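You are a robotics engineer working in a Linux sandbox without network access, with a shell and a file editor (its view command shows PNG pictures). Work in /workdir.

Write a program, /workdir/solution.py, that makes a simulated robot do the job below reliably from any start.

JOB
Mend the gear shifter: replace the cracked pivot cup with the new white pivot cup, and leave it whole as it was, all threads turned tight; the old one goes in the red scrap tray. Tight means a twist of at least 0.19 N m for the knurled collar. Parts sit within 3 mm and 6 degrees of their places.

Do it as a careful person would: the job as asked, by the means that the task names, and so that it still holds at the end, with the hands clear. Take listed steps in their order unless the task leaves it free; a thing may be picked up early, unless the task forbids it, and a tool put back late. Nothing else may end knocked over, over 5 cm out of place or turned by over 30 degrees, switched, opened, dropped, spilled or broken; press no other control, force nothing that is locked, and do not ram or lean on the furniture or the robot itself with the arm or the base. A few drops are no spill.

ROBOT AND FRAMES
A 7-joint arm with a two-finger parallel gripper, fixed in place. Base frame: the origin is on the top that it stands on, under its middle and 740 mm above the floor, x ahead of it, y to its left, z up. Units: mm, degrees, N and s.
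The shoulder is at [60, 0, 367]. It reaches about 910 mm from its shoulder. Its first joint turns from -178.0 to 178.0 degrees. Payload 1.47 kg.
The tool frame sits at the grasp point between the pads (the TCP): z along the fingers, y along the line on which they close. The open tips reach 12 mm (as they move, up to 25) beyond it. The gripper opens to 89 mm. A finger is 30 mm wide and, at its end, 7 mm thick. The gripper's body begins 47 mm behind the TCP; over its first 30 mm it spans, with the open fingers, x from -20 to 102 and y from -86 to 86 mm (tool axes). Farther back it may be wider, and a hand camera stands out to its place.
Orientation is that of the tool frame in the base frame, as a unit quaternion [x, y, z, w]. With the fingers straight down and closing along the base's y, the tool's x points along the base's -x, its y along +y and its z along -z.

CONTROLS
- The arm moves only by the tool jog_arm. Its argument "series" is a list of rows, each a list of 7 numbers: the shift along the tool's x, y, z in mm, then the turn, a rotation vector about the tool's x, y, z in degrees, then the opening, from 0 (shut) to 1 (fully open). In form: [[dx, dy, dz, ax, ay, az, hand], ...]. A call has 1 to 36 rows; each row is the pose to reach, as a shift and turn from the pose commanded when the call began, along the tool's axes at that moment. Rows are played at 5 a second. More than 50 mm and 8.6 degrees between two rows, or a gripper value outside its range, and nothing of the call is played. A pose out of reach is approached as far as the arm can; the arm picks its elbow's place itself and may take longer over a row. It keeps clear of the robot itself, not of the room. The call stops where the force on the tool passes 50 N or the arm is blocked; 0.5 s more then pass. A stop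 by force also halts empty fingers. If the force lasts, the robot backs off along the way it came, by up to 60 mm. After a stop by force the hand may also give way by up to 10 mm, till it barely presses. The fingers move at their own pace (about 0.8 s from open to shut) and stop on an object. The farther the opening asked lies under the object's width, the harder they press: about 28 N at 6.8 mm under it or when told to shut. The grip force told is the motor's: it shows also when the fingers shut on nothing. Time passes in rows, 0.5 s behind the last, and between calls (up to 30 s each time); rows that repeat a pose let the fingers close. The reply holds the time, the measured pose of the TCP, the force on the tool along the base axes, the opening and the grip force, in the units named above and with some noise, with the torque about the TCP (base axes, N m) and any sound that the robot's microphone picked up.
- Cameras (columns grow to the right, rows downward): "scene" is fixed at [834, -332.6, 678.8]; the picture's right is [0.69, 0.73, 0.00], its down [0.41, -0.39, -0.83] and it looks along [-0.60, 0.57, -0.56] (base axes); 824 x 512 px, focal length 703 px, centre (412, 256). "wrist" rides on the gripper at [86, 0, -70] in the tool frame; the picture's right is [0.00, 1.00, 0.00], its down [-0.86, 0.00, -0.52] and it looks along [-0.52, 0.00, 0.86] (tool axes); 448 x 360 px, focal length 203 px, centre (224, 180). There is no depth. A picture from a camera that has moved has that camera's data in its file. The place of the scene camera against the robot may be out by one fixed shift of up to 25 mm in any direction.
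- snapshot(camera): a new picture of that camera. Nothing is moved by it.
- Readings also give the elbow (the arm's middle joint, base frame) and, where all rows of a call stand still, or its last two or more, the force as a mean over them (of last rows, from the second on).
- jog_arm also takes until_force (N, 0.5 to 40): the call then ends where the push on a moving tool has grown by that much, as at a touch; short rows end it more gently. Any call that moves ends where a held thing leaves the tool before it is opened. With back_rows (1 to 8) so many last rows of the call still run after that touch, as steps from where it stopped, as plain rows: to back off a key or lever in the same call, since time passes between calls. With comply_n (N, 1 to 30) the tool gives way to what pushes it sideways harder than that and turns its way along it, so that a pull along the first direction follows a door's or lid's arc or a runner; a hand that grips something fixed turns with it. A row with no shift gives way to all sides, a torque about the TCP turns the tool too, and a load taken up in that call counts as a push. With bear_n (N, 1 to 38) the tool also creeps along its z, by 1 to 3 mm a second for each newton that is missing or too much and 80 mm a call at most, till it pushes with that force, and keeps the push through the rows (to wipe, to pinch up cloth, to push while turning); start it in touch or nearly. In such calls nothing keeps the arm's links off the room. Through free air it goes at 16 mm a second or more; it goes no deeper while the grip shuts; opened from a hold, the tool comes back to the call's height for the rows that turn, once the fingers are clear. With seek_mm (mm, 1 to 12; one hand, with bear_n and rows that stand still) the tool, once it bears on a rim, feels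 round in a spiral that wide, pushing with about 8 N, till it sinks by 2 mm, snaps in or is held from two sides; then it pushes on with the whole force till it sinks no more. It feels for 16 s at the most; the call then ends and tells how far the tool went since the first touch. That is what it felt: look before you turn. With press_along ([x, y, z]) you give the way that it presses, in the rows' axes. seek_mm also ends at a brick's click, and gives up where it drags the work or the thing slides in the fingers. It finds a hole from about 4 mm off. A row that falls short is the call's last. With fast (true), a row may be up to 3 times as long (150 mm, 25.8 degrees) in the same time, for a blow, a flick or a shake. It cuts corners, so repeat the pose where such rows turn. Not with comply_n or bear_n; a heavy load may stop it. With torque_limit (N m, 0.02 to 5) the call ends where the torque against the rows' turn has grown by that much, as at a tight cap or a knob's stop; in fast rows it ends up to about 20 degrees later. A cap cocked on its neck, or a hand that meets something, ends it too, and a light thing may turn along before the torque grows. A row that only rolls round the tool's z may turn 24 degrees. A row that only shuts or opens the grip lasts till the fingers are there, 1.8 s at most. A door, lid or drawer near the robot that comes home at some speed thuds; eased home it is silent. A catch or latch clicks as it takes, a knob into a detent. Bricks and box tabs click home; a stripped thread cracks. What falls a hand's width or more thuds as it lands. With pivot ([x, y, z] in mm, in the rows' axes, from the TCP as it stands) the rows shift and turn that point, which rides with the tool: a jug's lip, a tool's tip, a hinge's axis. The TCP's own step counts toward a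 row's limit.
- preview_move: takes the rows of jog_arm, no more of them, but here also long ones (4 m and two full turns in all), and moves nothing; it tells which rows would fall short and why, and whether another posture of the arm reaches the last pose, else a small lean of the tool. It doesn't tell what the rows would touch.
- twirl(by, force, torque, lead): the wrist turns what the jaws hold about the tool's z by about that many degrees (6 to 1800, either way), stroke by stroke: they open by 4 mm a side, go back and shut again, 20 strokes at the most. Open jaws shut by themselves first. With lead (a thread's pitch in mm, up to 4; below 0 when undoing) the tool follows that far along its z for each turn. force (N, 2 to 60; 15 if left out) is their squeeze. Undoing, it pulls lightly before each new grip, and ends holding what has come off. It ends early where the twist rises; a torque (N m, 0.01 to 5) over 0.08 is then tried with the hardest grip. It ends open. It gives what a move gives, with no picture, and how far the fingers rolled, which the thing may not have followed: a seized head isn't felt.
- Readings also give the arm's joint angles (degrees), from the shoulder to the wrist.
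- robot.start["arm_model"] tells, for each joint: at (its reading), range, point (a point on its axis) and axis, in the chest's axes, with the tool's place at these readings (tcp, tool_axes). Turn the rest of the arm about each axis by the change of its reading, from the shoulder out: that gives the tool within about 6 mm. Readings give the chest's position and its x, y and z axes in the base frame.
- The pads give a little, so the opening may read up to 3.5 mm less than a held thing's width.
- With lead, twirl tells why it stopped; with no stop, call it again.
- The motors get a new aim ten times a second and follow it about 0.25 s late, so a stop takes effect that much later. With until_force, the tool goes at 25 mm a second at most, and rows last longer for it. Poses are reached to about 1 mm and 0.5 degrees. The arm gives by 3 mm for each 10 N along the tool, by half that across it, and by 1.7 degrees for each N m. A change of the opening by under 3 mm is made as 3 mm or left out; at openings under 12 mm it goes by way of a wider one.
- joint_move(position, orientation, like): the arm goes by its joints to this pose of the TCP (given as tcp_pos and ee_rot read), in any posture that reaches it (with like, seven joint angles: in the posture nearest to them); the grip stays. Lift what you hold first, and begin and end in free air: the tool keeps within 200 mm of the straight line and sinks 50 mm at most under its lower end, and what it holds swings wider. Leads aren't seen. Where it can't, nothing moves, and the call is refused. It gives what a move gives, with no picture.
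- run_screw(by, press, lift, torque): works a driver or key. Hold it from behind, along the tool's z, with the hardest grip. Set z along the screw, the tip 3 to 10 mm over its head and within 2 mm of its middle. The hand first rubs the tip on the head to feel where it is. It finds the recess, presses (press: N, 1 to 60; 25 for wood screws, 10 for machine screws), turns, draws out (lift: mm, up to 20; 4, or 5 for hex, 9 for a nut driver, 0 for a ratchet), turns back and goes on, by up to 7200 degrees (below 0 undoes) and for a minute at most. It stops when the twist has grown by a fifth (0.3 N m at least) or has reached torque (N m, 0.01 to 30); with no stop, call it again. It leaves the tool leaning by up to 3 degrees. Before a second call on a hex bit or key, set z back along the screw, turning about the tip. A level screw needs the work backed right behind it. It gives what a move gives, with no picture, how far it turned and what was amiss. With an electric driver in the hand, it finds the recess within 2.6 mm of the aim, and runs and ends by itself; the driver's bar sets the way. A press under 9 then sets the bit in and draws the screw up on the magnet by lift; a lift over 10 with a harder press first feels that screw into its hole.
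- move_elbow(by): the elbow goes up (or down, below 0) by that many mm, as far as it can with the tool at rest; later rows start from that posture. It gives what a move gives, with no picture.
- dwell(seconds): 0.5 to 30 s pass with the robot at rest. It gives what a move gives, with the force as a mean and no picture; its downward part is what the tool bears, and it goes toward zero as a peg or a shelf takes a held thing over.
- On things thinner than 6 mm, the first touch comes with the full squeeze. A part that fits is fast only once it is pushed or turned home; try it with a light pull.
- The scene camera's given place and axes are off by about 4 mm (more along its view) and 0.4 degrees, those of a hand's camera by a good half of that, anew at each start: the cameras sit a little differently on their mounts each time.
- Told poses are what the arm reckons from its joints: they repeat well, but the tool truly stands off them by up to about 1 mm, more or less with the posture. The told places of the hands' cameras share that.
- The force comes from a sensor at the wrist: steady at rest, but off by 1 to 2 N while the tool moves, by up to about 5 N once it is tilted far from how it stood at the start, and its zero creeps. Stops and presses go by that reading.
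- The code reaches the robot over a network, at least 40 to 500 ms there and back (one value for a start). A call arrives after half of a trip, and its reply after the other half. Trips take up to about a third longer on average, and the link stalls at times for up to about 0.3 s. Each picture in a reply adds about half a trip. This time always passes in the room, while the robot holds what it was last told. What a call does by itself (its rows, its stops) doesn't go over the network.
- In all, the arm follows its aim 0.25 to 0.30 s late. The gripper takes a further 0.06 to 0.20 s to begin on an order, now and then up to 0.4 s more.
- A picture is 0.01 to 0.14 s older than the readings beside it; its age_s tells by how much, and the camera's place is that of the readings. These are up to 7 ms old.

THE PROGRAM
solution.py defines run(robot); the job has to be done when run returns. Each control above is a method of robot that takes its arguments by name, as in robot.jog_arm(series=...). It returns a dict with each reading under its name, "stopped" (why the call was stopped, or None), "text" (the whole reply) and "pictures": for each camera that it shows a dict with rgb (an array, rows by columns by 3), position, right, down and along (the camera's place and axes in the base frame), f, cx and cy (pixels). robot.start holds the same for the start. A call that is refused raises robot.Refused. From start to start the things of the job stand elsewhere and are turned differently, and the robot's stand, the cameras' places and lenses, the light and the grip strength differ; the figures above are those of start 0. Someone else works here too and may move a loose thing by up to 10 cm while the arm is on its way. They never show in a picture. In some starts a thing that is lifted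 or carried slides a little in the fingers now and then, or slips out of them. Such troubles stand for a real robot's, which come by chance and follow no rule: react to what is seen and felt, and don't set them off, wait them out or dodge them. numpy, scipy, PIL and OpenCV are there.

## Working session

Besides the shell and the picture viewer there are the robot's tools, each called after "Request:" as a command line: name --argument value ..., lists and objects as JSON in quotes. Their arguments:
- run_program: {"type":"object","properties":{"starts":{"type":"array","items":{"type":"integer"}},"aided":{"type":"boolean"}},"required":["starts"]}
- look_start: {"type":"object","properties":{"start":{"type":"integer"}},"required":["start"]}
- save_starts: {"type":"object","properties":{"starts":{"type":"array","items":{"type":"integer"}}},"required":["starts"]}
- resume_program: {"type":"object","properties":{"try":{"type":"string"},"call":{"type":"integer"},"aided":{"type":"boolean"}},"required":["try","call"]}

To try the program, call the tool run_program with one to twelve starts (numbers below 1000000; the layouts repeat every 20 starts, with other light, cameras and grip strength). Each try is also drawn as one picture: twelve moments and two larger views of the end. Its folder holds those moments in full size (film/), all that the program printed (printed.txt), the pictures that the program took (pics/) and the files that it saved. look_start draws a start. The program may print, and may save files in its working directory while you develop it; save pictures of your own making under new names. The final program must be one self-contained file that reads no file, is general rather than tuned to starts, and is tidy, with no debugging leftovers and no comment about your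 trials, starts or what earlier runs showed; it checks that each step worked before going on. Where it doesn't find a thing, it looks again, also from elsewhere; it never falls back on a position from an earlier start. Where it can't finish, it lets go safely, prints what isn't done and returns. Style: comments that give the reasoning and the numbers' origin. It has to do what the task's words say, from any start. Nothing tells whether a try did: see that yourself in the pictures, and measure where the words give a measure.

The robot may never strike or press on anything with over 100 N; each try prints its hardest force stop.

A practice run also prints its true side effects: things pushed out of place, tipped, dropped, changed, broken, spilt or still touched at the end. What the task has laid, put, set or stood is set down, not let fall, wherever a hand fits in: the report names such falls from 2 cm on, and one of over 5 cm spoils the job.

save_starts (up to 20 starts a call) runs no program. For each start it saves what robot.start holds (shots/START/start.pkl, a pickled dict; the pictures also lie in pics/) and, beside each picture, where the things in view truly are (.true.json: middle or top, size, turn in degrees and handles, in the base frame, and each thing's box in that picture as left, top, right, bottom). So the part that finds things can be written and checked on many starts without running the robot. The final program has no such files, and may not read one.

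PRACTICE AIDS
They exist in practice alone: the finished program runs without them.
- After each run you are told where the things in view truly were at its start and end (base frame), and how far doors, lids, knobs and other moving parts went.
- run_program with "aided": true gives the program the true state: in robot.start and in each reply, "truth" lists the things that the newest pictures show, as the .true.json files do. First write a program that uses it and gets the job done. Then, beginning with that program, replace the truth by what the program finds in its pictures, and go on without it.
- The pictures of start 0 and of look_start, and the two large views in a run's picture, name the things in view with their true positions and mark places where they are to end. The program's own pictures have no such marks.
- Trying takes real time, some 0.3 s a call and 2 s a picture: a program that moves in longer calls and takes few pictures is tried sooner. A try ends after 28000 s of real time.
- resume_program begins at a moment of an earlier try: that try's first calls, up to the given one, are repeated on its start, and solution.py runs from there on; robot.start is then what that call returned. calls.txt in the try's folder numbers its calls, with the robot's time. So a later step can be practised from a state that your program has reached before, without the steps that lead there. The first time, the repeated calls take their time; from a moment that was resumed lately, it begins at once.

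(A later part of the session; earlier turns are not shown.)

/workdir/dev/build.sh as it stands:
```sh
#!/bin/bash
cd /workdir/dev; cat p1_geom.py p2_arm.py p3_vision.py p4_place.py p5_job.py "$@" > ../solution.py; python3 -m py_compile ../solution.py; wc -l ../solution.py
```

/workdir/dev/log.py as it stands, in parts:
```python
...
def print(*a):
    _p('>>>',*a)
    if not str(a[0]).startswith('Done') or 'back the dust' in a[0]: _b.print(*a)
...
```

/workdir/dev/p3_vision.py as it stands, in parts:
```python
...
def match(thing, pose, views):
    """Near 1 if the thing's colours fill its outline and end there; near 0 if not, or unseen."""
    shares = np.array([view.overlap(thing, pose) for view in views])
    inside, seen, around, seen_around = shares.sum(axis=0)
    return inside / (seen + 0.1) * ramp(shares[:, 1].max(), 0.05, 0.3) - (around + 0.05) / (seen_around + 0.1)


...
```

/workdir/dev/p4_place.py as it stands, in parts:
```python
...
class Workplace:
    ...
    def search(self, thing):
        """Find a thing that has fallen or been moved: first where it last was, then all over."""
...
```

Request:
run_program --starts '[100,101,102,103,104,105,106,107,109,112,114,118]' --aided true

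```text
start 100: the program ran to its end; ended at 905 s after 417 calls; force stops 0; side effects: none; picture: runs/014_start100/film.png
truly, at the start (base frame, mm): white pivot cup middle [530.0, 184.0, 15.0], turned -166.0 degrees; shift lever middle [380.0, 90.0, 102.0], turned 0.0 degrees; rubber dust boot middle [380.0, 90.0, 121.0], turned 0.0 degrees; knurled collar middle [380.0, 90.0, 94.0], turned 0.0 degrees; scrap top [60.0, 360.0, 4.0], turned 0.0 degrees; lever holder middle [650.0, 110.0, 20.0], turned 0.0 degrees
truly, at the end (base frame, mm): shift lever middle [380.0, 90.0, 102.0], turned 15.0 degrees; rubber dust boot middle [380.0, 90.0, 121.0], turned -1.0 degrees; knurled collar middle [380.0, 90.0, 94.0], turned -42.0 degrees; cracked pivot cup middle [59.0, 363.0, 19.0], turned 70.0 degrees; scrap top [60.0, 360.0, 4.0], turned 0.0 degrees; leaflet middle [381.0, 422.0, 133.0], turned -2.0 degrees; lever holder middle [650.0, 110.0, 20.0], turned 0.0 degrees
Attempt 1 failed: the part slipped out of the fingers.
Attempt 1 failed: the part slipped out of the fingers.
Attempt 1 failed: the part slipped out of the fingers.
Attempt 1 failed: the part slipped out of the fingers.
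Attempt 1 failed: the part slipped out of the fingers.
Done: put back the dust boot.
cpu 52 snaps 71

start 101: the program ran to its end; ended at 1252 s after 623 calls; force stops 0; side effects: none; picture: runs/014_start101/film.png
truly, at the start (base frame, mm): white pivot cup middle [471.0, 189.0, 15.0], turned 19.0 degrees; shift lever middle [330.0, 90.0, 102.0], turned 0.0 degrees; rubber dust boot middle [330.0, 90.0, 121.0], turned 0.0 degrees; knurled collar middle [330.0, 90.0, 94.0], turned 0.0 degrees; scrap top [10.0, 360.0, 4.0], turned 0.0 degrees; leaflet middle [458.0, 348.0, 133.0], turned 5.0 degrees; red scrap tray middle [10.0, 360.0, 15.0], turned 0.0 degrees
truly, at the end (base frame, mm): white pivot cup middle [330.0, 90.0, 81.0], turned -94.0 degrees; shift lever middle [460.0, 111.0, 13.0], turned 69.0 degrees; blue seat ring middle [436.0, 114.0, 15.0], turned 109.0 degrees; rubber dust boot middle [474.0, -54.0, 21.0], turned -113.0 degrees; knurled collar middle [599.0, -10.0, 18.0], turned 77.0 degrees; cracked pivot cup middle [9.0, 361.0, 19.0], turned 79.0 degrees; scrap top [10.0, 360.0, 4.0], turned 0.0 degrees; leaflet middle [458.0, 348.0, 133.0], turned 5.0 degrees; lever holder middle [600.0, 110.0, 20.0], turned 0.0 degrees
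Attempt 1 failed: the part slipped out of the fingers.
Attempt 1 failed: the part slipped out of the fingers.
Attempt 1 failed: the part slipped out of the fingers.
Attempt 2 failed: the lever is nowhere to be seen.
Attempt 3 failed: the lever is nowhere to be seen.
Attempt 4 failed: the lever is nowhere to be seen.
Attempt 5 failed: the lever is nowhere to be seen.
Not done: put back the lever with its seat ring; screw the collar on tight; put back the dust boot.
cpu 117 snaps 166

start 102: the program ran to its end; ended at 1159 s after 555 calls; force stops 0; side effects: none; picture: runs/014_start102/film.png
truly, at the start (base frame, mm): white pivot cup middle [541.0, 140.0, 15.0], turned 7.0 degrees; shift lever middle [380.0, 40.0, 102.0], turned 0.0 degrees; rubber dust boot middle [380.0, 40.0, 121.0], turned 0.0 degrees; knurled collar middle [380.0, 40.0, 94.0], turned 0.0 degrees; scrap top [60.0, 310.0, 4.0], turned 0.0 degrees
truly, at the end (base frame, mm): white pivot cup middle [541.0, 140.0, 15.0], turned 7.0 degrees; shift lever middle [762.0, 144.0, 12.0], turned 120.0 degrees; blue seat ring middle [832.0, 194.0, 6.0], turned -148.0 degrees; rubber dust boot middle [377.0, 210.0, 21.0], turned 27.0 degrees; knurled collar middle [638.0, 210.0, 18.0], turned 109.0 degrees; cracked pivot cup middle [380.0, 40.0, 81.0], turned 0.0 degrees; scrap top [60.0, 310.0, 4.0], turned 0.0 degrees; lever holder middle [651.0, 60.0, 20.0], turned 1.0 degrees
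Attempt 1 failed: the part slipped out of the fingers.
Attempt 1 failed: the part slipped out of the fingers.
Attempt 2 failed: the lever is nowhere to be seen.
Attempt 3 failed: the lever is nowhere to be seen.
Attempt 4 failed: the lever is nowhere to be seen.
Attempt 5 failed: the lever is nowhere to be seen.
Not done: lift out the lever with its seat ring; put the cracked cup in the scrap tray; put in the white cup; put back the lever with its seat ring; screw the collar on tight; put back the dust boot.
cpu 122 snaps 157

start 103: the program ran to its end; ended at 399 s after 210 calls; force stops 0; side effects: sh boot on the floor; picture: runs/014_start103/film.png
truly, at the start (base frame, mm): white pivot cup middle [670.0, -259.0, 15.0], turned 41.0 degrees; shift lever middle [262.0, -134.0, 102.0], turned -45.0 degrees; rubber dust boot middle [262.0, -134.0, 121.0], turned -45.0 degrees; knurled collar middle [262.0, -134.0, 94.0], turned -45.0 degrees; scrap top [226.0, 283.0, 4.0], turned -45.0 degrees; leaflet middle [510.0, 3.0, 133.0], turned -49.0 degrees
truly, at the end (base frame, mm): white pivot cup middle [670.0, -259.0, 15.0], turned 41.0 degrees; shift lever middle [262.0, -134.0, 102.0], turned -45.0 degrees; knurled collar middle [262.0, -134.0, 94.0], turned -45.0 degrees; scrap top [226.0, 283.0, 4.0], turned -45.0 degrees; lever holder middle [467.0, -311.0, 20.0], turned -45.0 degrees; leaflet middle [510.0, 3.0, 133.0], turned -49.0 degrees
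Attempt 1 failed: the part slipped out of the fingers.
Attempt 2 failed: the dust boot is nowhere to be seen.
Attempt 3 failed: the dust boot is nowhere to be seen.
Attempt 4 failed: the dust boot is nowhere to be seen.
Attempt 5 failed: the dust boot is nowhere to be seen.
Not done: take off the dust boot; unscrew the collar; lift out the lever with its seat ring; put the cracked cup in the scrap tray; put in the white cup; put back the lever with its seat ring; screw the collar on tight; put back the dust boot.
cpu 42 snaps 69

start 104: the program ran to its end; ended at 1162 s after 617 calls; force stops 0; side effects: none; picture: runs/014_start104/film.png
truly, at the start (base frame, mm): white pivot cup middle [205.0, -513.0, 15.0], turned 29.0 degrees; shift lever middle [-10.0, -380.0, 102.0], turned -90.0 degrees; rubber dust boot middle [-10.0, -380.0, 121.0], turned -90.0 degrees; knurled collar middle [-10.0, -380.0, 94.0], turned -90.0 degrees; scrap top [260.0, -60.0, 4.0], turned -90.0 degrees; leaflet middle [366.0, -404.0, 133.0], turned -93.0 degrees; lever holder middle [10.0, -650.0, 20.0], turned -90.0 degrees
truly, at the end (base frame, mm): shift lever middle [-10.0, -380.0, 102.0], turned -90.0 degrees; rubber dust boot middle [-10.0, -380.0, 121.0], turned -33.0 degrees; knurled collar middle [-10.0, -380.0, 94.0], turned 23.0 degrees; cracked pivot cup middle [263.0, -59.0, 19.0], turned -24.0 degrees; scrap top [260.0, -60.0, 4.0], turned -90.0 degrees; leaflet middle [366.0, -404.0, 133.0], turned -93.0 degrees
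Attempt 1 failed: the part slipped out of the fingers.
Attempt 1 failed: the part slipped out of the fingers.
Attempt 1 failed: the part slipped out of the fingers.
Attempt 2 failed: the arm fell short (stopped in row 7: the arm was blocked (arm near the robot's body); the commanded pose is now the measured one).
Attempt 1 failed: the part slipped out of the fingers.
Attempt 2 failed: the arm fell short (out of reach).
Attempt 3 failed: the arm fell short (out of reach).
Done: put back the dust boot.
cpu 76 snaps 115

start 105: the program ran to its end; ended at 632 s after 334 calls; force stops 1, the hardest at 50 N; side effects: sh cup is still touched; pressed on wallx+ with the arm or base; picture: runs/014_start105/film.png
truly, at the start (base frame, mm): white pivot cup middle [330.0, 108.0, 15.0], turned 102.0 degrees; shift lever middle [470.0, 210.0, 102.0], turned 180.0 degrees; rubber dust boot middle [470.0, 210.0, 121.0], turned 180.0 degrees; knurled collar middle [470.0, 210.0, 94.0], turned 180.0 degrees; scrap top [790.0, -60.0, 4.0], turned 180.0 degrees; lever holder middle [200.0, 190.0, 20.0], turned 180.0 degrees
truly, at the end (base frame, mm): white pivot cup middle [475.0, 60.0, 113.0], turned -76.0 degrees; shift lever middle [200.0, 189.0, 68.0], turned -158.0 degrees; blue seat ring middle [200.0, 189.0, 67.0], turned -157.0 degrees; rubber dust boot middle [652.0, 108.0, 21.0], turned 163.0 degrees; knurled collar middle [292.0, 308.0, 18.0], turned -61.0 degrees; cracked pivot cup middle [768.0, -60.0, 19.0], turned 148.0 degrees; scrap top [790.0, -60.0, 4.0], turned 180.0 degrees; leaflet middle [457.0, -132.0, 133.0], turned -168.0 degrees; lever holder middle [200.0, 190.0, 20.0], turned 180.0 degrees; red scrap tray middle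 [790.0, -60.0, 15.0], turned 180.0 degrees
Attempt 1 failed: the part slipped out of the fingers.
Attempt 2 failed: the white cup is stuck.
Attempt 3 failed: the white cup is stuck.
Attempt 4 failed: the arm fell short (stopped in row 3: the force on the tool passed its limit at 50 N (the readings are from after the stop); the commanded pose is now the measured one).
Attempt 5 failed: the arm fell short (stopped in row 4: the arm was blocked (forearm on something outside); the commanded pose is now the measured one).
Not done: put in the white cup; put back the lever with its seat ring; screw the collar on tight; put back the dust boot.
The hand could not be taken clear: the arm fell short (stopped in row 29: the arm was blocked (forearm on something outside); the commanded pose is now the measured one).
cpu 62 snaps 74

start 106: the program ran to its end; ended at 1623 s after 660 calls; force stops 0; side effects: none; picture: runs/014_start106/film.png
truly, at the start (base frame, mm): white pivot cup middle [137.0, -495.0, 15.0], turned 123.0 degrees; shift lever middle [-10.0, -380.0, 102.0], turned -90.0 degrees; rubber dust boot middle [-10.0, -380.0, 121.0], turned -90.0 degrees; knurled collar middle [-10.0, -380.0, 94.0], turned -90.0 degrees; scrap top [260.0, -60.0, 4.0], turned -90.0 degrees; leaflet middle [312.0, -489.0, 133.0], turned -89.0 degrees; red scrap tray middle [260.0, -60.0, 15.0], turned -90.0 degrees
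truly, at the end (base frame, mm): white pivot cup middle [-10.0, -380.0, 81.0], turned 102.0 degrees; shift lever middle [-7.0, -490.0, 38.0], turned -160.0 degrees; blue seat ring middle [-6.0, -491.0, 36.0], turned -167.0 degrees; rubber dust boot middle [-113.0, -574.0, 21.0], turned -97.0 degrees; knurled collar middle [126.0, -593.0, 18.0], turned -83.0 degrees; lever holder middle [10.0, -650.0, 20.0], turned -90.0 degrees; leaflet middle [312.0, -489.0, 133.0], turned -89.0 degrees
Attempt 1 failed: the part slipped out of the fingers.
Attempt 1 failed: the part slipped out of the fingers.
Attempt 1 failed: the part slipped out of the fingers.
Attempt 1 failed: the part slipped out of the fingers.
Attempt 1 failed: the part slipped out of the fingers.
Attempt 2 failed: the lever is nowhere to be seen.
Attempt 3 failed: the lever is nowhere to be seen.
Attempt 4 failed: the lever is nowhere to be seen.
Attempt 5 failed: the lever is nowhere to be seen.
Not done: put back the lever with its seat ring; screw the collar on tight; put back the dust boot.
cpu 111 snaps 164

start 107: the program ran to its end; ended at 864 s after 361 calls; force stops 0; side effects: sh scrap was pushed out of place; sh cup old is still touched; sh scrap was dropped, not set down; picture: runs/014_start107/film.png
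truly, at the start (base frame, mm): shift lever middle [470.0, 110.0, 102.0], turned 180.0 degrees; rubber dust boot middle [470.0, 110.0, 121.0], turned 180.0 degrees; knurled collar middle [470.0, 110.0, 94.0], turned 180.0 degrees; scrap top [790.0, -160.0, 4.0], turned 180.0 degrees
truly, at the end (base frame, mm): shift lever middle [672.0, 90.0, 64.0], turned 174.0 degrees; blue seat ring middle [672.0, 90.0, 63.0], turned 174.0 degrees; rubber dust boot middle [503.0, 12.0, 20.0], turned 58.0 degrees; knurled collar middle [672.0, 90.0, 18.0], turned -100.0 degrees; cracked pivot cup middle [473.0, -90.0, 68.0], turned 168.0 degrees; scrap top [303.0, -133.0, 4.0], turned -172.0 degrees; red scrap tray middle [303.0, -133.0, 15.0], turned -172.0 degrees; leaflet middle [428.0, -280.0, 133.0], turned -175.0 degrees
Attempt 1 failed: the part slipped out of the fingers.
Attempt 1 failed: the part slipped out of the fingers.
Attempt 1 failed: the part slipped out of the fingers.
Attempt 2 failed: the cracked cup caught on its way down.
Attempt 3 failed: the part slipped out of the fingers.
Attempt 4 failed: the arm fell short (out of reach).
Attempt 5 failed: the arm fell short (out of reach).
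Not done: put the cracked cup in the scrap tray; put in the white cup; put back the lever with its seat ring; screw the collar on tight; put back the dust boot.
The hand could not be taken clear: the arm fell short (out of reach).
cpu 88 snaps 67

start 109: the program ran to its end; ended at 877 s after 422 calls; force stops 0; side effects: none; picture: runs/014_start109/film.png
truly, at the start (base frame, mm): white pivot cup middle [606.0, 166.0, 15.0], turned 135.0 degrees; shift lever middle [330.0, 40.0, 102.0], turned 0.0 degrees; rubber dust boot middle [330.0, 40.0, 121.0], turned 0.0 degrees; knurled collar middle [330.0, 40.0, 94.0], turned 0.0 degrees; scrap top [10.0, 310.0, 4.0], turned 0.0 degrees; lever holder middle [600.0, 60.0, 20.0], turned 0.0 degrees
truly, at the end (base frame, mm): shift lever middle [330.0, 40.0, 102.0], turned -1.0 degrees; rubber dust boot middle [330.0, 40.0, 121.0], turned -180.0 degrees; knurled collar middle [330.0, 40.0, 94.0], turned 124.0 degrees; cracked pivot cup middle [9.0, 311.0, 19.0], turned 90.0 degrees; scrap top [10.0, 310.0, 4.0], turned 0.0 degrees; lever holder middle [600.0, 60.0, 20.0], turned 0.0 degrees; leaflet middle [338.0, 416.0, 133.0], turned 0.0 degrees
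Attempt 1 failed: the part slipped out of the fingers.
Attempt 1 failed: the part slipped out of the fingers.
Attempt 1 failed: the part slipped out of the fingers.
Done: put back the dust boot.
cpu 44 snaps 65

start 112: the program ran to its end; ended at 1065 s after 530 calls; force stops 0; side effects: none; picture: runs/014_start112/film.png
truly, at the start (base frame, mm): white pivot cup middle [516.0, 22.0, 15.0], turned -66.0 degrees; shift lever middle [330.0, -10.0, 102.0], turned 0.0 degrees; rubber dust boot middle [330.0, -10.0, 121.0], turned 0.0 degrees; knurled collar middle [330.0, -10.0, 94.0], turned 0.0 degrees; lever holder middle [600.0, 10.0, 20.0], turned 0.0 degrees
truly, at the end (base frame, mm): white pivot cup middle [326.0, -9.0, 92.0], turned -83.0 degrees; shift lever middle [599.0, 10.0, 68.0], turned 3.0 degrees; blue seat ring middle [600.0, 10.0, 67.0], turned 3.0 degrees; rubber dust boot middle [520.0, -114.0, 21.0], turned -11.0 degrees; knurled collar middle [460.0, 126.0, 18.0], turned 12.0 degrees; cracked pivot cup middle [9.0, 278.0, 19.0], turned 92.0 degrees; leaflet middle [454.0, 305.0, 133.0], turned -10.0 degrees; lever holder middle [600.0, 10.0, 20.0], turned 0.0 degrees
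Attempt 1 failed: the part slipped out of the fingers.
Attempt 1 failed: the part slipped out of the fingers.
Attempt 1 failed: the part slipped out of the fingers.
Attempt 1 failed: the part slipped out of the fingers.
Attempt 2 failed: the white cup is nowhere to be seen.
Attempt 3 failed: the white cup is nowhere to be seen.
Attempt 4 failed: the arm fell short (out of reach).
Attempt 5 failed: the arm fell short (out of reach).
Not done: put in the white cup; put back the lever with its seat ring; screw the collar on tight; put back the dust boot.
cpu 90 snaps 141

start 114: the program ran to its end; ended at 595 s after 281 calls; force stops 0; side effects: sh ring on the floor; picture: runs/014_start114/film.png
truly, at the start (base frame, mm): white pivot cup middle [739.0, -33.0, 15.0], turned 51.0 degrees; shift lever middle [262.0, -134.0, 102.0], turned -45.0 degrees; rubber dust boot middle [262.0, -134.0, 121.0], turned -45.0 degrees; knurled collar middle [262.0, -134.0, 94.0], turned -45.0 degrees; lever holder middle [467.0, -311.0, 20.0], turned -45.0 degrees; leaflet middle [493.0, 88.0, 133.0], turned -42.0 degrees
truly, at the end (base frame, mm): white pivot cup middle [739.0, -33.0, 15.0], turned 51.0 degrees; shift lever middle [594.0, -433.0, 12.0], turned 152.0 degrees; rubber dust boot middle [611.0, -243.0, 21.0], turned -33.0 degrees; knurled collar middle [472.0, -163.0, 18.0], turned 62.0 degrees; cracked pivot cup middle [261.0, -134.0, 81.0], turned -45.0 degrees; scrap top [226.0, 283.0, 4.0], turned -45.0 degrees
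Attempt 1 failed: the part slipped out of the fingers.
Attempt 2 failed: the part slipped out of the fingers.
Attempt 3 failed: the lever is nowhere to be seen.
Attempt 4 failed: the lever is nowhere to be seen.
Attempt 5 failed: the lever is nowhere to be seen.
Not done: lift out the lever with its seat ring; put the cracked cup in the scrap tray; put in the white cup; put back the lever with its seat ring; screw the collar on tight; put back the dust boot.
cpu 38 snaps 69

start 118: the program ran to its end; ended at 569 s after 312 calls; force stops 0; side effects: none; picture: runs/014_start118/film.png
truly, at the start (base frame, mm): white pivot cup middle [376.0, 209.0, 15.0], turned 114.0 degrees; shift lever middle [380.0, 90.0, 102.0], turned 0.0 degrees; rubber dust boot middle [380.0, 90.0, 121.0], turned 0.0 degrees; knurled collar middle [380.0, 90.0, 94.0], turned 0.0 degrees; scrap top [60.0, 360.0, 4.0], turned 0.0 degrees; leaflet middle [506.0, 388.0, 133.0], turned 14.0 degrees; lever holder middle [650.0, 110.0, 20.0], turned 0.0 degrees
truly, at the end (base frame, mm): white pivot cup middle [400.0, 244.0, 15.0], turned -28.0 degrees; shift lever middle [650.0, 110.0, 68.0], turned -5.0 degrees; blue seat ring middle [650.0, 110.0, 67.0], turned -5.0 degrees; rubber dust boot middle [565.0, -13.0, 21.0], turned -17.0 degrees; knurled collar middle [546.0, 208.0, 18.0], turned 149.0 degrees; cracked pivot cup middle [59.0, 362.0, 19.0], turned 73.0 degrees; scrap top [60.0, 360.0, 4.0], turned 0.0 degrees
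Attempt 1 failed: the part slipped out of the fingers.
Attempt 1 failed: the part slipped out of the fingers.
Attempt 1 failed: the part slipped out of the fingers.
Attempt 1 failed: the part slipped out of the fingers.
Attempt 2 failed: the arm fell short (out of reach).
Attempt 3 failed: the arm fell short (out of reach).
Attempt 4 failed: the hand has no room there.
Attempt 5 failed: the hand has no room there.
Not done: put in the white cup; put back the lever with its seat ring; screw the collar on tight; put back the dust boot.
cpu 44 snaps 61
```

```bash
cd /workdir/dev && cat > drops.py <<'EOF'
import sys,re,glob
NM={'dust boot':'rubber dust boot','collar':'knurled collar','lever':'shift lever','cracked cup':'cracked pivot cup','white cup':'white pivot cup'}
for f in sorted(sum([glob.glob('/workdir/runs/%s*/log.txt'%a) for a in sys.argv[1:]],[])):
    L=open(f).read().split('\n'); print(f.split('/')[-2]); part=None; snap=0
    for i,l in enumerate(L):
        m=re.match(r'  > pick (.*)',l)
        if m: part=m[1]
        m=re.search(r'^#(\d+) snap (\d+)',l)
        if m: snap=int(m[2])
        if 'slipped out' in l and l.startswith('>>>'):
            inj=[x for x in L[i-4:i] if 'INJECT' in x]; call=[x for x in L[i-4:i] if x[0]=='#'][-1].split()[0]
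            j=next((k for k in range(i+1,len(L)) if L[k].startswith('>>> Done') or L[k].startswith('>>> Att') or L[k].startswith('>>> Not')),len(L)-1)
            k=next((k for k in range(i,j) if L[k].startswith('  < inspect')),j)
            T=[x.strip()[2+len(NM.get(part,'')):] for x in L[i:k] if x.strip().startswith('T '+NM.get(part,'?'))]
            print('  ',call,'s%d'%snap,part,re.search(r'foot \d+',inj[0])[0] if inj else 'REAL','| T',T[-1] if T else '-','|',L[k][12:] if k<j else '-','| insp',sum(x.startswith('  < inspect') for x in L[i:j]),'|','ok' if 'Done' in L[j] else L[j][22:60])
EOF
python3 drops.py 014 | sed 's/\.0\b//g'
```

```text
014_start100
   #104 s15 collar foot 55 | T  [485, 219, 25] 105 90 [-10, 60] | True [502.3, 223.7, 24.8] tilt 90 yaw -165 | insp 2 | ok
   #168 s28 lever foot 78 | T  [650, 110, 68] 11 0 [4, 133] | True [650.3, 109.5, 4.1] tilt 0 yaw 14 | insp 1 | ok
   #217 s37 cracked cup foot 55 | T  [239, 209, 15] 30 0 [0, 29] | True [238.7, 209, 0] tilt 0 yaw 11 | insp 1 | ok
   #264 s47 white cup foot 60 | T  [529, 183, 15] -166 0 [0, 29] | True [528.9, 182.8, 0] tilt 0 yaw -6 | insp 1 | ok
   #331 s59 collar foot 196 | T  [264, 232, 18] -143 0 [0, 36] | True [263.5, 232.5, 0] tilt 0 yaw -2 | insp 1 | ok
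014_start101
   #44 s13 dust boot foot 196 | T  [330, 90, 121] -3 0 [100, 142] | True [329.4, 90.2, 116.2] tilt 180 yaw 2 | insp 2 | ok
   #217 s37 white cup foot 117 | T  [342, 98, 99] -2 0 [84, 113] | True [327.3, 94.4, 97.9] tilt 90 yaw 15 | insp 3 | ok
   #344 s67 lever foot 55 | T  [460, 111, 13] 69 86 [-7, 33] | True [376.8, 96.4, 14.7] tilt 90 yaw 17 | insp 4 | the lever is nowhere to be seen.
014_start102
   #47 s13 dust boot foot 50 | T  [376, 209, 21] 27 0 [0, 42] | True [375.8, 209.3, 0] tilt 0 yaw -0 | insp 1 | ok
   #155 s23 lever foot 95 | T  [551, 42, 13] -79 88 [-3, 28] | True [492.5, 46.8, 14.7] tilt 90 yaw -6 | insp 5 | the lever is nowhere to be seen.
014_start103
   #44 s13 dust boot foot 139 | T  [578, -686, -719] -154 180 [-740, -698] | False [294, -228.9, 0] tilt 0 yaw 0 | insp 1 | the dust boot is nowhere to be seen.
014_start104
   #43 s13 dust boot foot 186 | T  [180, -290, 20] 106 122 [-25, 65] | True [162.6, -288.7, 32.3] tilt 123 yaw -7 | insp 2 | ok
   #143 s24 collar foot 167 | T  [167, -312, 18] -76 0 [0, 36] | - | insp 0 | ok
   #227 s31 cracked cup foot 84 | T  [268, -79, 19] -13 0 [4, 33] | True [268.5, -79.1, 4.4] tilt 0 yaw 6 | insp 1 | the arm fell short (stopped in row 7: 
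   #303 s48 white cup foot 106 | T  [-9, -377, 92] -5 49 [69, 116] | True [-23.4, -375.7, 94.3] tilt 90 yaw -14 | insp 3 | the arm fell short (out of reach).
014_start105
   #166 s24 white cup foot 119 | T  [473, 210, 94] 83 116 [71, 117] | True [473.8, 226.6, 90.5] tilt 90 yaw -92 | insp 2 | the white cup is stuck.
014_start106
   #47 s13 dust boot foot 48 | T  [-115, -571, 21] -97 0 [0, 42] | True [-114.6, -570.9, 0] tilt 0 yaw 3 | insp 1 | ok
   #135 s21 collar foot 177 | T  [126, -593, 18] -83 0 [0, 36] | - | insp 0 | ok
   #184 s25 lever foot 105 | T  [10, -651, 68] -80 0 [4, 133] | - | insp 0 | ok
   #239 s34 white cup foot 117 | T  [199, -442, 15] 113 0 [0, 29] | True [200.6, -441.8, 29] tilt 180 yaw -0 | insp 2 | ok
   #372 s70 lever foot 94 | T  [-7, -490, 38] -160 58 [-11, 86] | False [-1.9, -487.8, 0] tilt 0 yaw 0 | insp 3 | the lever is nowhere to be seen.
014_start107
   #44 s13 dust boot foot 162 | T  [743, 74, 20] -27 122 [-18, 59] | False [553.6, 68.1, 0] tilt 0 yaw 0 | insp 3 | ok
   #164 s31 collar foot 191 | T  [672, 90, 18] -100 0 [0, 36] | - | insp 0 | ok
   #261 s42 cracked cup foot 83 | T  [797, -124, 19] 93 90 [0, 38] | True [811, -123.9, 19.4] tilt 90 yaw -177 | insp 1 | the cracked cup caught on its way down
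   #307 s54 cracked cup REAL | T  [442, -20, 15] 0 90 [-1, 31] | True [442.8, -5, 15.1] tilt 90 yaw -90 | insp 1 | the arm fell short (out of reach).
014_start109
   #44 s13 dust boot foot 126 | T  [337, 216, 20] 168 122 [-25, 65] | True [324.4, 203.4, 32.3] tilt 123 yaw 44 | insp 2 | ok
   #142 s24 collar foot 167 | T  [316, 217, 18] 24 0 [0, 36] | - | insp 0 | ok
   #329 s44 dust boot foot 195 | T  [366, 192, 20] 14 122 [-25, 65] | True [368.9, 209.7, 32.3] tilt 123 yaw -97 | insp 3 | ok
014_start112
   #42 s13 dust boot foot 176 | T  [520, -114, 21] -11 0 [0, 42] | - | insp 0 | ok
   #117 s17 collar foot 186 | T  [460, 126, 18] 12 0 [0, 36] | - | insp 0 | ok
   #200 s24 cracked cup foot 117 | T  [330, -10, 81] 5 0 [66, 95] | True [329.6, -9.7, 66.6] tilt 0 yaw 0 | insp 1 | ok
   #252 s34 white cup foot 106 | T  [326, -9, 92] -85 47 [68, 117] | False [330.2, -9.8, 66] tilt 0 yaw 0 | insp 3 | the white cup is nowhere to be seen.
014_start114
   #122 s17 lever foot 75 | T  [549, -389, 13] -130 88 [-6, 32] | True [509.5, -352.7, 14.7] tilt 90 yaw -42 | insp 1 | the part slipped out of the fingers.
   #153 s24 lever REAL | T  [594, -433, 12] 152 96 [-8, 31] | False [521.5, -372.3, 0] tilt 0 yaw 0 | insp 1 | the lever is nowhere to be seen.
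014_start118
   #43 s13 dust boot foot 164 | T  [565, -13, 21] -17 0 [0, 42] | - | insp 0 | ok
   #119 s17 collar foot 96 | T  [540, 231, 18] 152 0 [0, 36] | True [540.4, 231.8, 0] tilt 0 yaw -0 | insp 1 | ok
   #191 s29 cracked cup foot 74 | T  [59, 361, 19] 73 0 [4, 33] | True [59.5, 361.5, 4.2] tilt 0 yaw 4 | insp 1 | ok
   #243 s39 white cup foot 109 | T  [378, 91, 94] -152 66 [70, 117] | True [379.2, 104.2, 88] tilt 90 yaw -105 | insp 1 | the arm fell short (out of reach).
```

```bash
cd /workdir/dev && ./build.sh log.py; awk '/Attempt 1/{f=1} f' ../runs/014_start105/log.txt | grep -v "snap\|  T " | cut -c1-215 | sed -n '18,50p;95,200p' | grep -v "^#.*dwell" | tail -62
```

```text
1539 ../solution.py
#272 jog_a  t 513.8 [453.9, 209.9, 211.8] yaw -1 lean -0 -33 F [-1.3, -0.1, -1.4] Tz 0.01 w 49.9 0.1 q [26, -2, 0, 148, -72, 15, -84]
  > review
   PLAN [480, 0] gap 187 0.0s
#273 jog_a  t 517.9 [469.6, 210.0, 478.0] yaw -3 lean -0 0 F [0.1, 0.4, 0.7] Tz 0.0 w 49.9 0.0 q [41, -3, -14, 95, -1, 87, -150]
#274 joint  t 519.0 [469.6, 209.2, 479.6] yaw -3 lean -0 0 F [0.1, -0.2, 1.0] Tz 0.0 w 49.9 0.1 q [41, -3, -14, 95, -1, 88, -150]
#276 jog_a  t 521.4 [469.4, 209.5, 479.6] yaw -63 lean -0 -0 F [0.0, 0.1, 0.6] Tz 0.01 w 49.9 0.1 q [39, -3, -11, 95, -1, 88, -89]
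#278 jog_a  t 523.8 [469.5, 209.5, 480.3] yaw -123 lean -0 0 F [-0.4, -0.1, 0.7] Tz 0.01 w 49.9 0.0 q [36, -3, -9, 95, 0, 88, -30]
#280 jog_a  t 526.2 [469.4, 209.5, 479.9] yaw 177 lean -0 0 F [-0.1, -0.2, 0.6] Tz 0.0 w 49.9 0.1 q [34, -3, -7, 95, -1, 88, 31]
#282 jog_a  t 528.6 [469.6, 209.5, 479.7] yaw 117 lean -0 0 F [-0.2, -0.5, 0.7] Tz 0.0 w 49.9 0.0 q [32, -2, -5, 95, 0, 88, 90]
#284 jog_a  t 531.0 [469.2, 209.6, 479.8] yaw 57 lean 0 0 F [-0.4, 0.0, 0.6] Tz 0.01 w 49.9 0.1 q [30, -3, -2, 95, 0, 88, 150]
   FIT scrap tray 6 views [786.2, -61.5, 0.0] tilt 0.0 yaw -0 q 0.81
   FIT lever holder 6 views [199.2, 190.4, 0.0] tilt 0.0 yaw -1 q 0.72
   FIT dust boot 6 views [651.1, 106.1, 0.0] tilt 0.0 yaw -17 q 0.91
   FIT collar 6 views [291.1, 308.6, 0.0] tilt 0.0 yaw 26 q 0.79
   FIT lever 6 views [197.4, 189.2, 0.0] tilt 0.0 yaw 27 q 0.62
   FIT cracked cup 6 views [768.9, -64.2, 0.0] tilt 0.0 yaw -32 q 0.69
   FIT white cup 6 views [485.0, 209.0, 95.4] tilt 105.8 yaw 178 q 0.77
  > pick white cup
#286 jog_a  t 536.0 [469.2, 209.5, 479.9] yaw 57 lean 0 0 F [-0.23, -0.18, 0.56] Tz 0.01 w 49.9 0.0 q [30, -3, -2, 95, 0, 88, 150]
   PLAN ([454.6, 210.4, 105.4], 'roll -149', [0.0, -33.0, -0.0]) gap 7 0.2s
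   PLAN [480, 0] gap 188 0.2s
#287 jog_a  t 544.2 [458.1, 210.1, 479.7] yaw -71 lean -0 -25 F [-1.0, -1.2, 0.3] Tz 0.09 w 49.9 0.0 q [38, 0, 3, 94, -24, 95, -69]
#288 jog_a  t 546.9 [454.9, 209.9, 479.6] yaw -2 lean -0 -33 F [-1.0, -0.4, -0.6] Tz 0.03 w 49.9 0.1 q [46, -26, -8, 128, -30, 56, -127]
#289 joint  t 548.0 [454.3, 210.8, 479.9] yaw -3 lean -0 -33 F [-1.8, -0.2, -0.8] Tz 0.03 w 49.9 0.0 q [36, -26, 1, 128, -25, 54, -131]
#290 jog_a  t 551.0 [454.2, 210.4, 165.5] yaw -2 lean -0 -33 F [-1.6, -0.4, -0.5] Tz 0.05 w 49.9 0.1 q [20, 7, 8, 144, -92, 16, -63]
   FIT white cup 1 views [490.0, 208.0, 95.4] tilt 105.8 yaw 175 q 0.52
#292 jog_a  t 552.1 [455.0, 210.6, 165.5] yaw -3 lean -0 -33 F [-1.0, 0.0, -0.7] Tz 0.02 w 49.9 0.2 q [20, 7, 8, 144, -91, 16, -64]
#293 jog_a {'until_force': 4} t 555.1 [455.6, 210.9, 105.4] yaw -2 lean -0 -33 F [-1.8, -0.3, -0.8] Tz 0.04 w 49.9 0.1 q [20, 19, 8, 139, -111, 20, -43]
   FIT white cup 1 views [489.8, 210.1, 95.4] tilt 105.8 yaw -178 q 0.40
#295 jog_a  t 556.5 [455.0, 210.5, 165.0] yaw -2 lean -0 -33 F [-0.8, -0.1, -0.9] Tz 0.02 w 49.9 0.0 q [20, 7, 8, 144, -91, 16, -64]
#296 jog_a  t 557.5 [455.2, 210.7, 164.7] yaw -2 lean -0 -33 F [-1.26, -0.2, -0.98] Tz 0.01 w 49.9 0.1 q [20, 7, 8, 144, -92, 16, -63]
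   PLAN ([455.2, 211.3, 105.4], 'roll -147', [-0.0, -33.0, 0.0]) gap 6 0.2s
   PLAN [165, 0] gap 41 0.0s
#297 jog_a  t 559.1 [455.5, 211.6, 164.8] yaw -5 lean -0 -33 F [-0.9, -0.7, -0.4] Tz 0.07 w 49.9 0.2 q [20, 7, 8, 144, -88, 18, -63]
#298 joint  t 560.1 [455.5, 211.4, 165.0] yaw -5 lean -0 -33 F [-1.4, -0.3, -0.6] Tz 0.04 w 49.9 0.0 q [28, 7, 1, 144, -88, 18, -63]
   FIT white cup 1 views [489.7, 207.6, 95.4] tilt 105.8 yaw 174 q 0.55
#300 jog_a  t 561.2 [455.5, 211.5, 165.0] yaw -5 lean -0 -33 F [-1.2, -0.4, -0.5] Tz 0.05 w 49.9 0.1 q [28, 7, 1, 144, -88, 18, -63]
#301 jog_a {'until_force': 4} t 564.4 [455.4, 211.4, 105.3] yaw -5 lean -0 -33 F [-0.8, -0.5, -1.2] Tz 0.05 w 49.9 0.0 q [28, 18, 1, 139, -107, 19, -43]
   FIT white cup 1 views [487.2, 208.8, 95.4] tilt 105.8 yaw 176 q 0.41
#303 jog_a  t 565.6 [454.3, 211.0, 165.4] yaw -5 lean -0 -33 F [-1.4, -0.3, -1.0] Tz 0.06 w 49.9 0.0 q [27, 7, 1, 144, -88, 18, -63]
#304 jog_a  t 566.7 [454.5, 211.0, 165.1] yaw -5 lean -0 -33 F [-1.56, -0.3, -0.89] Tz 0.04 w 49.9 0.0 q [27, 7, 1, 144, -88, 18, -63]
   PLAN ([454.9, 211.2, 105.4], 'roll -146', [0.0, -33.0, -0.0]) gap 7 0.2s
   PLAN [165, 0] gap 41 0.0s
#305 jog_a  t 568.1 [454.6, 210.9, 165.1] yaw -6 lean -0 -33 F [-1.8, -0.2, -0.4] Tz 0.04 w 49.9 0.1 q [28, 7, 1, 144, -87, 18, -63]
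#306 joint  t 569.0 [454.6, 210.8, 165.1] yaw -6 lean -0 -33 F [-1.6, -0.1, -0.5] Tz 0.03 w 49.9 0.1 q [28, 7, 1, 144, -87, 18, -63]
   FIT white cup 1 views [490.3, 209.9, 95.4] tilt 105.8 yaw 180 q 0.51
#308 jog_a  t 570.1 [455.5, 212.3, 164.9] yaw -6 lean -0 -33 F [-1.5, 0.1, -0.5] Tz 0.0 w 49.9 0.0 q [28, 7, 1, 144, -87, 18, -63]
#309 jog_a {'until_force': 4} t 573.2 [455.4, 212.3, 105.5] yaw -6 lean -0 -33 F [-1.8, -0.2, -0.4] Tz 0.03 w 49.9 0.1 q [31, 18, -2, 139, -106, 18, -43]
   FIT white cup 1 views [489.5, 208.7, 95.4] tilt 105.8 yaw 179 q 0.36
#311 jog_a  t 574.3 [455.3, 212.2, 105.6] yaw -6 lean -0 -33 F [-1.58, -0.18, -0.52] Tz 0.04 w 49.9 0.1 q [31, 18, -2, 139, -106, 18, -43]
#312 jog_a  t 575.7 [454.4, 211.8, 107.1] yaw -6 lean 0 -33 F [-3.96, -1.93, 3.78] Tz 0.01 w 34.1 26.0 q [31, 18, -2, 139, -104, 19, -44]
#313 jog_a {'until_force': 15} t 576.8 [453.3, 211.7, 109.7] yaw -6 lean 0 -33 F [-2.4, -0.9, 1.7] Tz 0.03 w 30.1 26.0 q [31, 17, -2, 139, -104, 19, -45] stops so far: 1, the hardest at 50 N stopped in row 3: the fo
>>> Attempt 4 failed: the arm fell short (stopped in row 3: the force on the tool passed its limit at 50 N (the readings are from after the stop); the commanded pose is now the measured one).
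  > regroup
#315 jog_a {'until_force': 15} t 581.4 [453.1, 211.0, 168.3] yaw -6 lean 0 -33 F [-1.4, 0.1, -0.8] Tz 0.01 w 30.1 25.4 q [30, 6, -2, 144, -85, 18, -65] stops so far: 1, the hardest at 50 N
  > review
   PLAN [480, 0] gap 190 0.0s
#316 jog_a  t 585.1 [469.9, 210.4, 158.8] yaw -2 lean -0 0 F [-0.6, 0.3, 0.4] Tz 0.01 w 30.1 25.5 q [10, 15, 17, 130, -7, 36, -145] stops so far: 1, the hardest at 50 N
#317 joint  t 586.3 [469.5, 209.7, 160.0] yaw -3 lean -0 0 F [-0.5, -0.3, 0.2] Tz 0.0 w 30.1 24.9 q [28, 14, -1, 130, 0, 36, -150] stops so far: 1, the hardest at 50 N
#318 jog_a  t 589.3 [469.0, 209.2, 479.6] yaw -3 lean -0 0 F [0.2, 0.2, -0.2] Tz 0.0 w 30.1 25.1 q [26, -3, 1, 95, 0, 88, -150] stops so far: 1, the hardest at 50 N
#320 jog_a  t 591.7 [469.2, 209.3, 479.7] yaw -63 lean -0 -0 F [-0.4, -0.2, 0.5] Tz 0.01 w 30.1 25.0 q [25, -3, 2, 95, 0, 88, -90] stops so far: 1, the hardest at 50 N
#322 jog_a  t 594.1 [469.2, 209.3, 479.9] yaw -123 lean -0 0 F [-0.1, 0.1, 0.5] Tz -0.01 w 30.1 25.2 q [23, -3, 4, 95, 0, 88, -30] stops so far: 1, the hardest at 50 N
```

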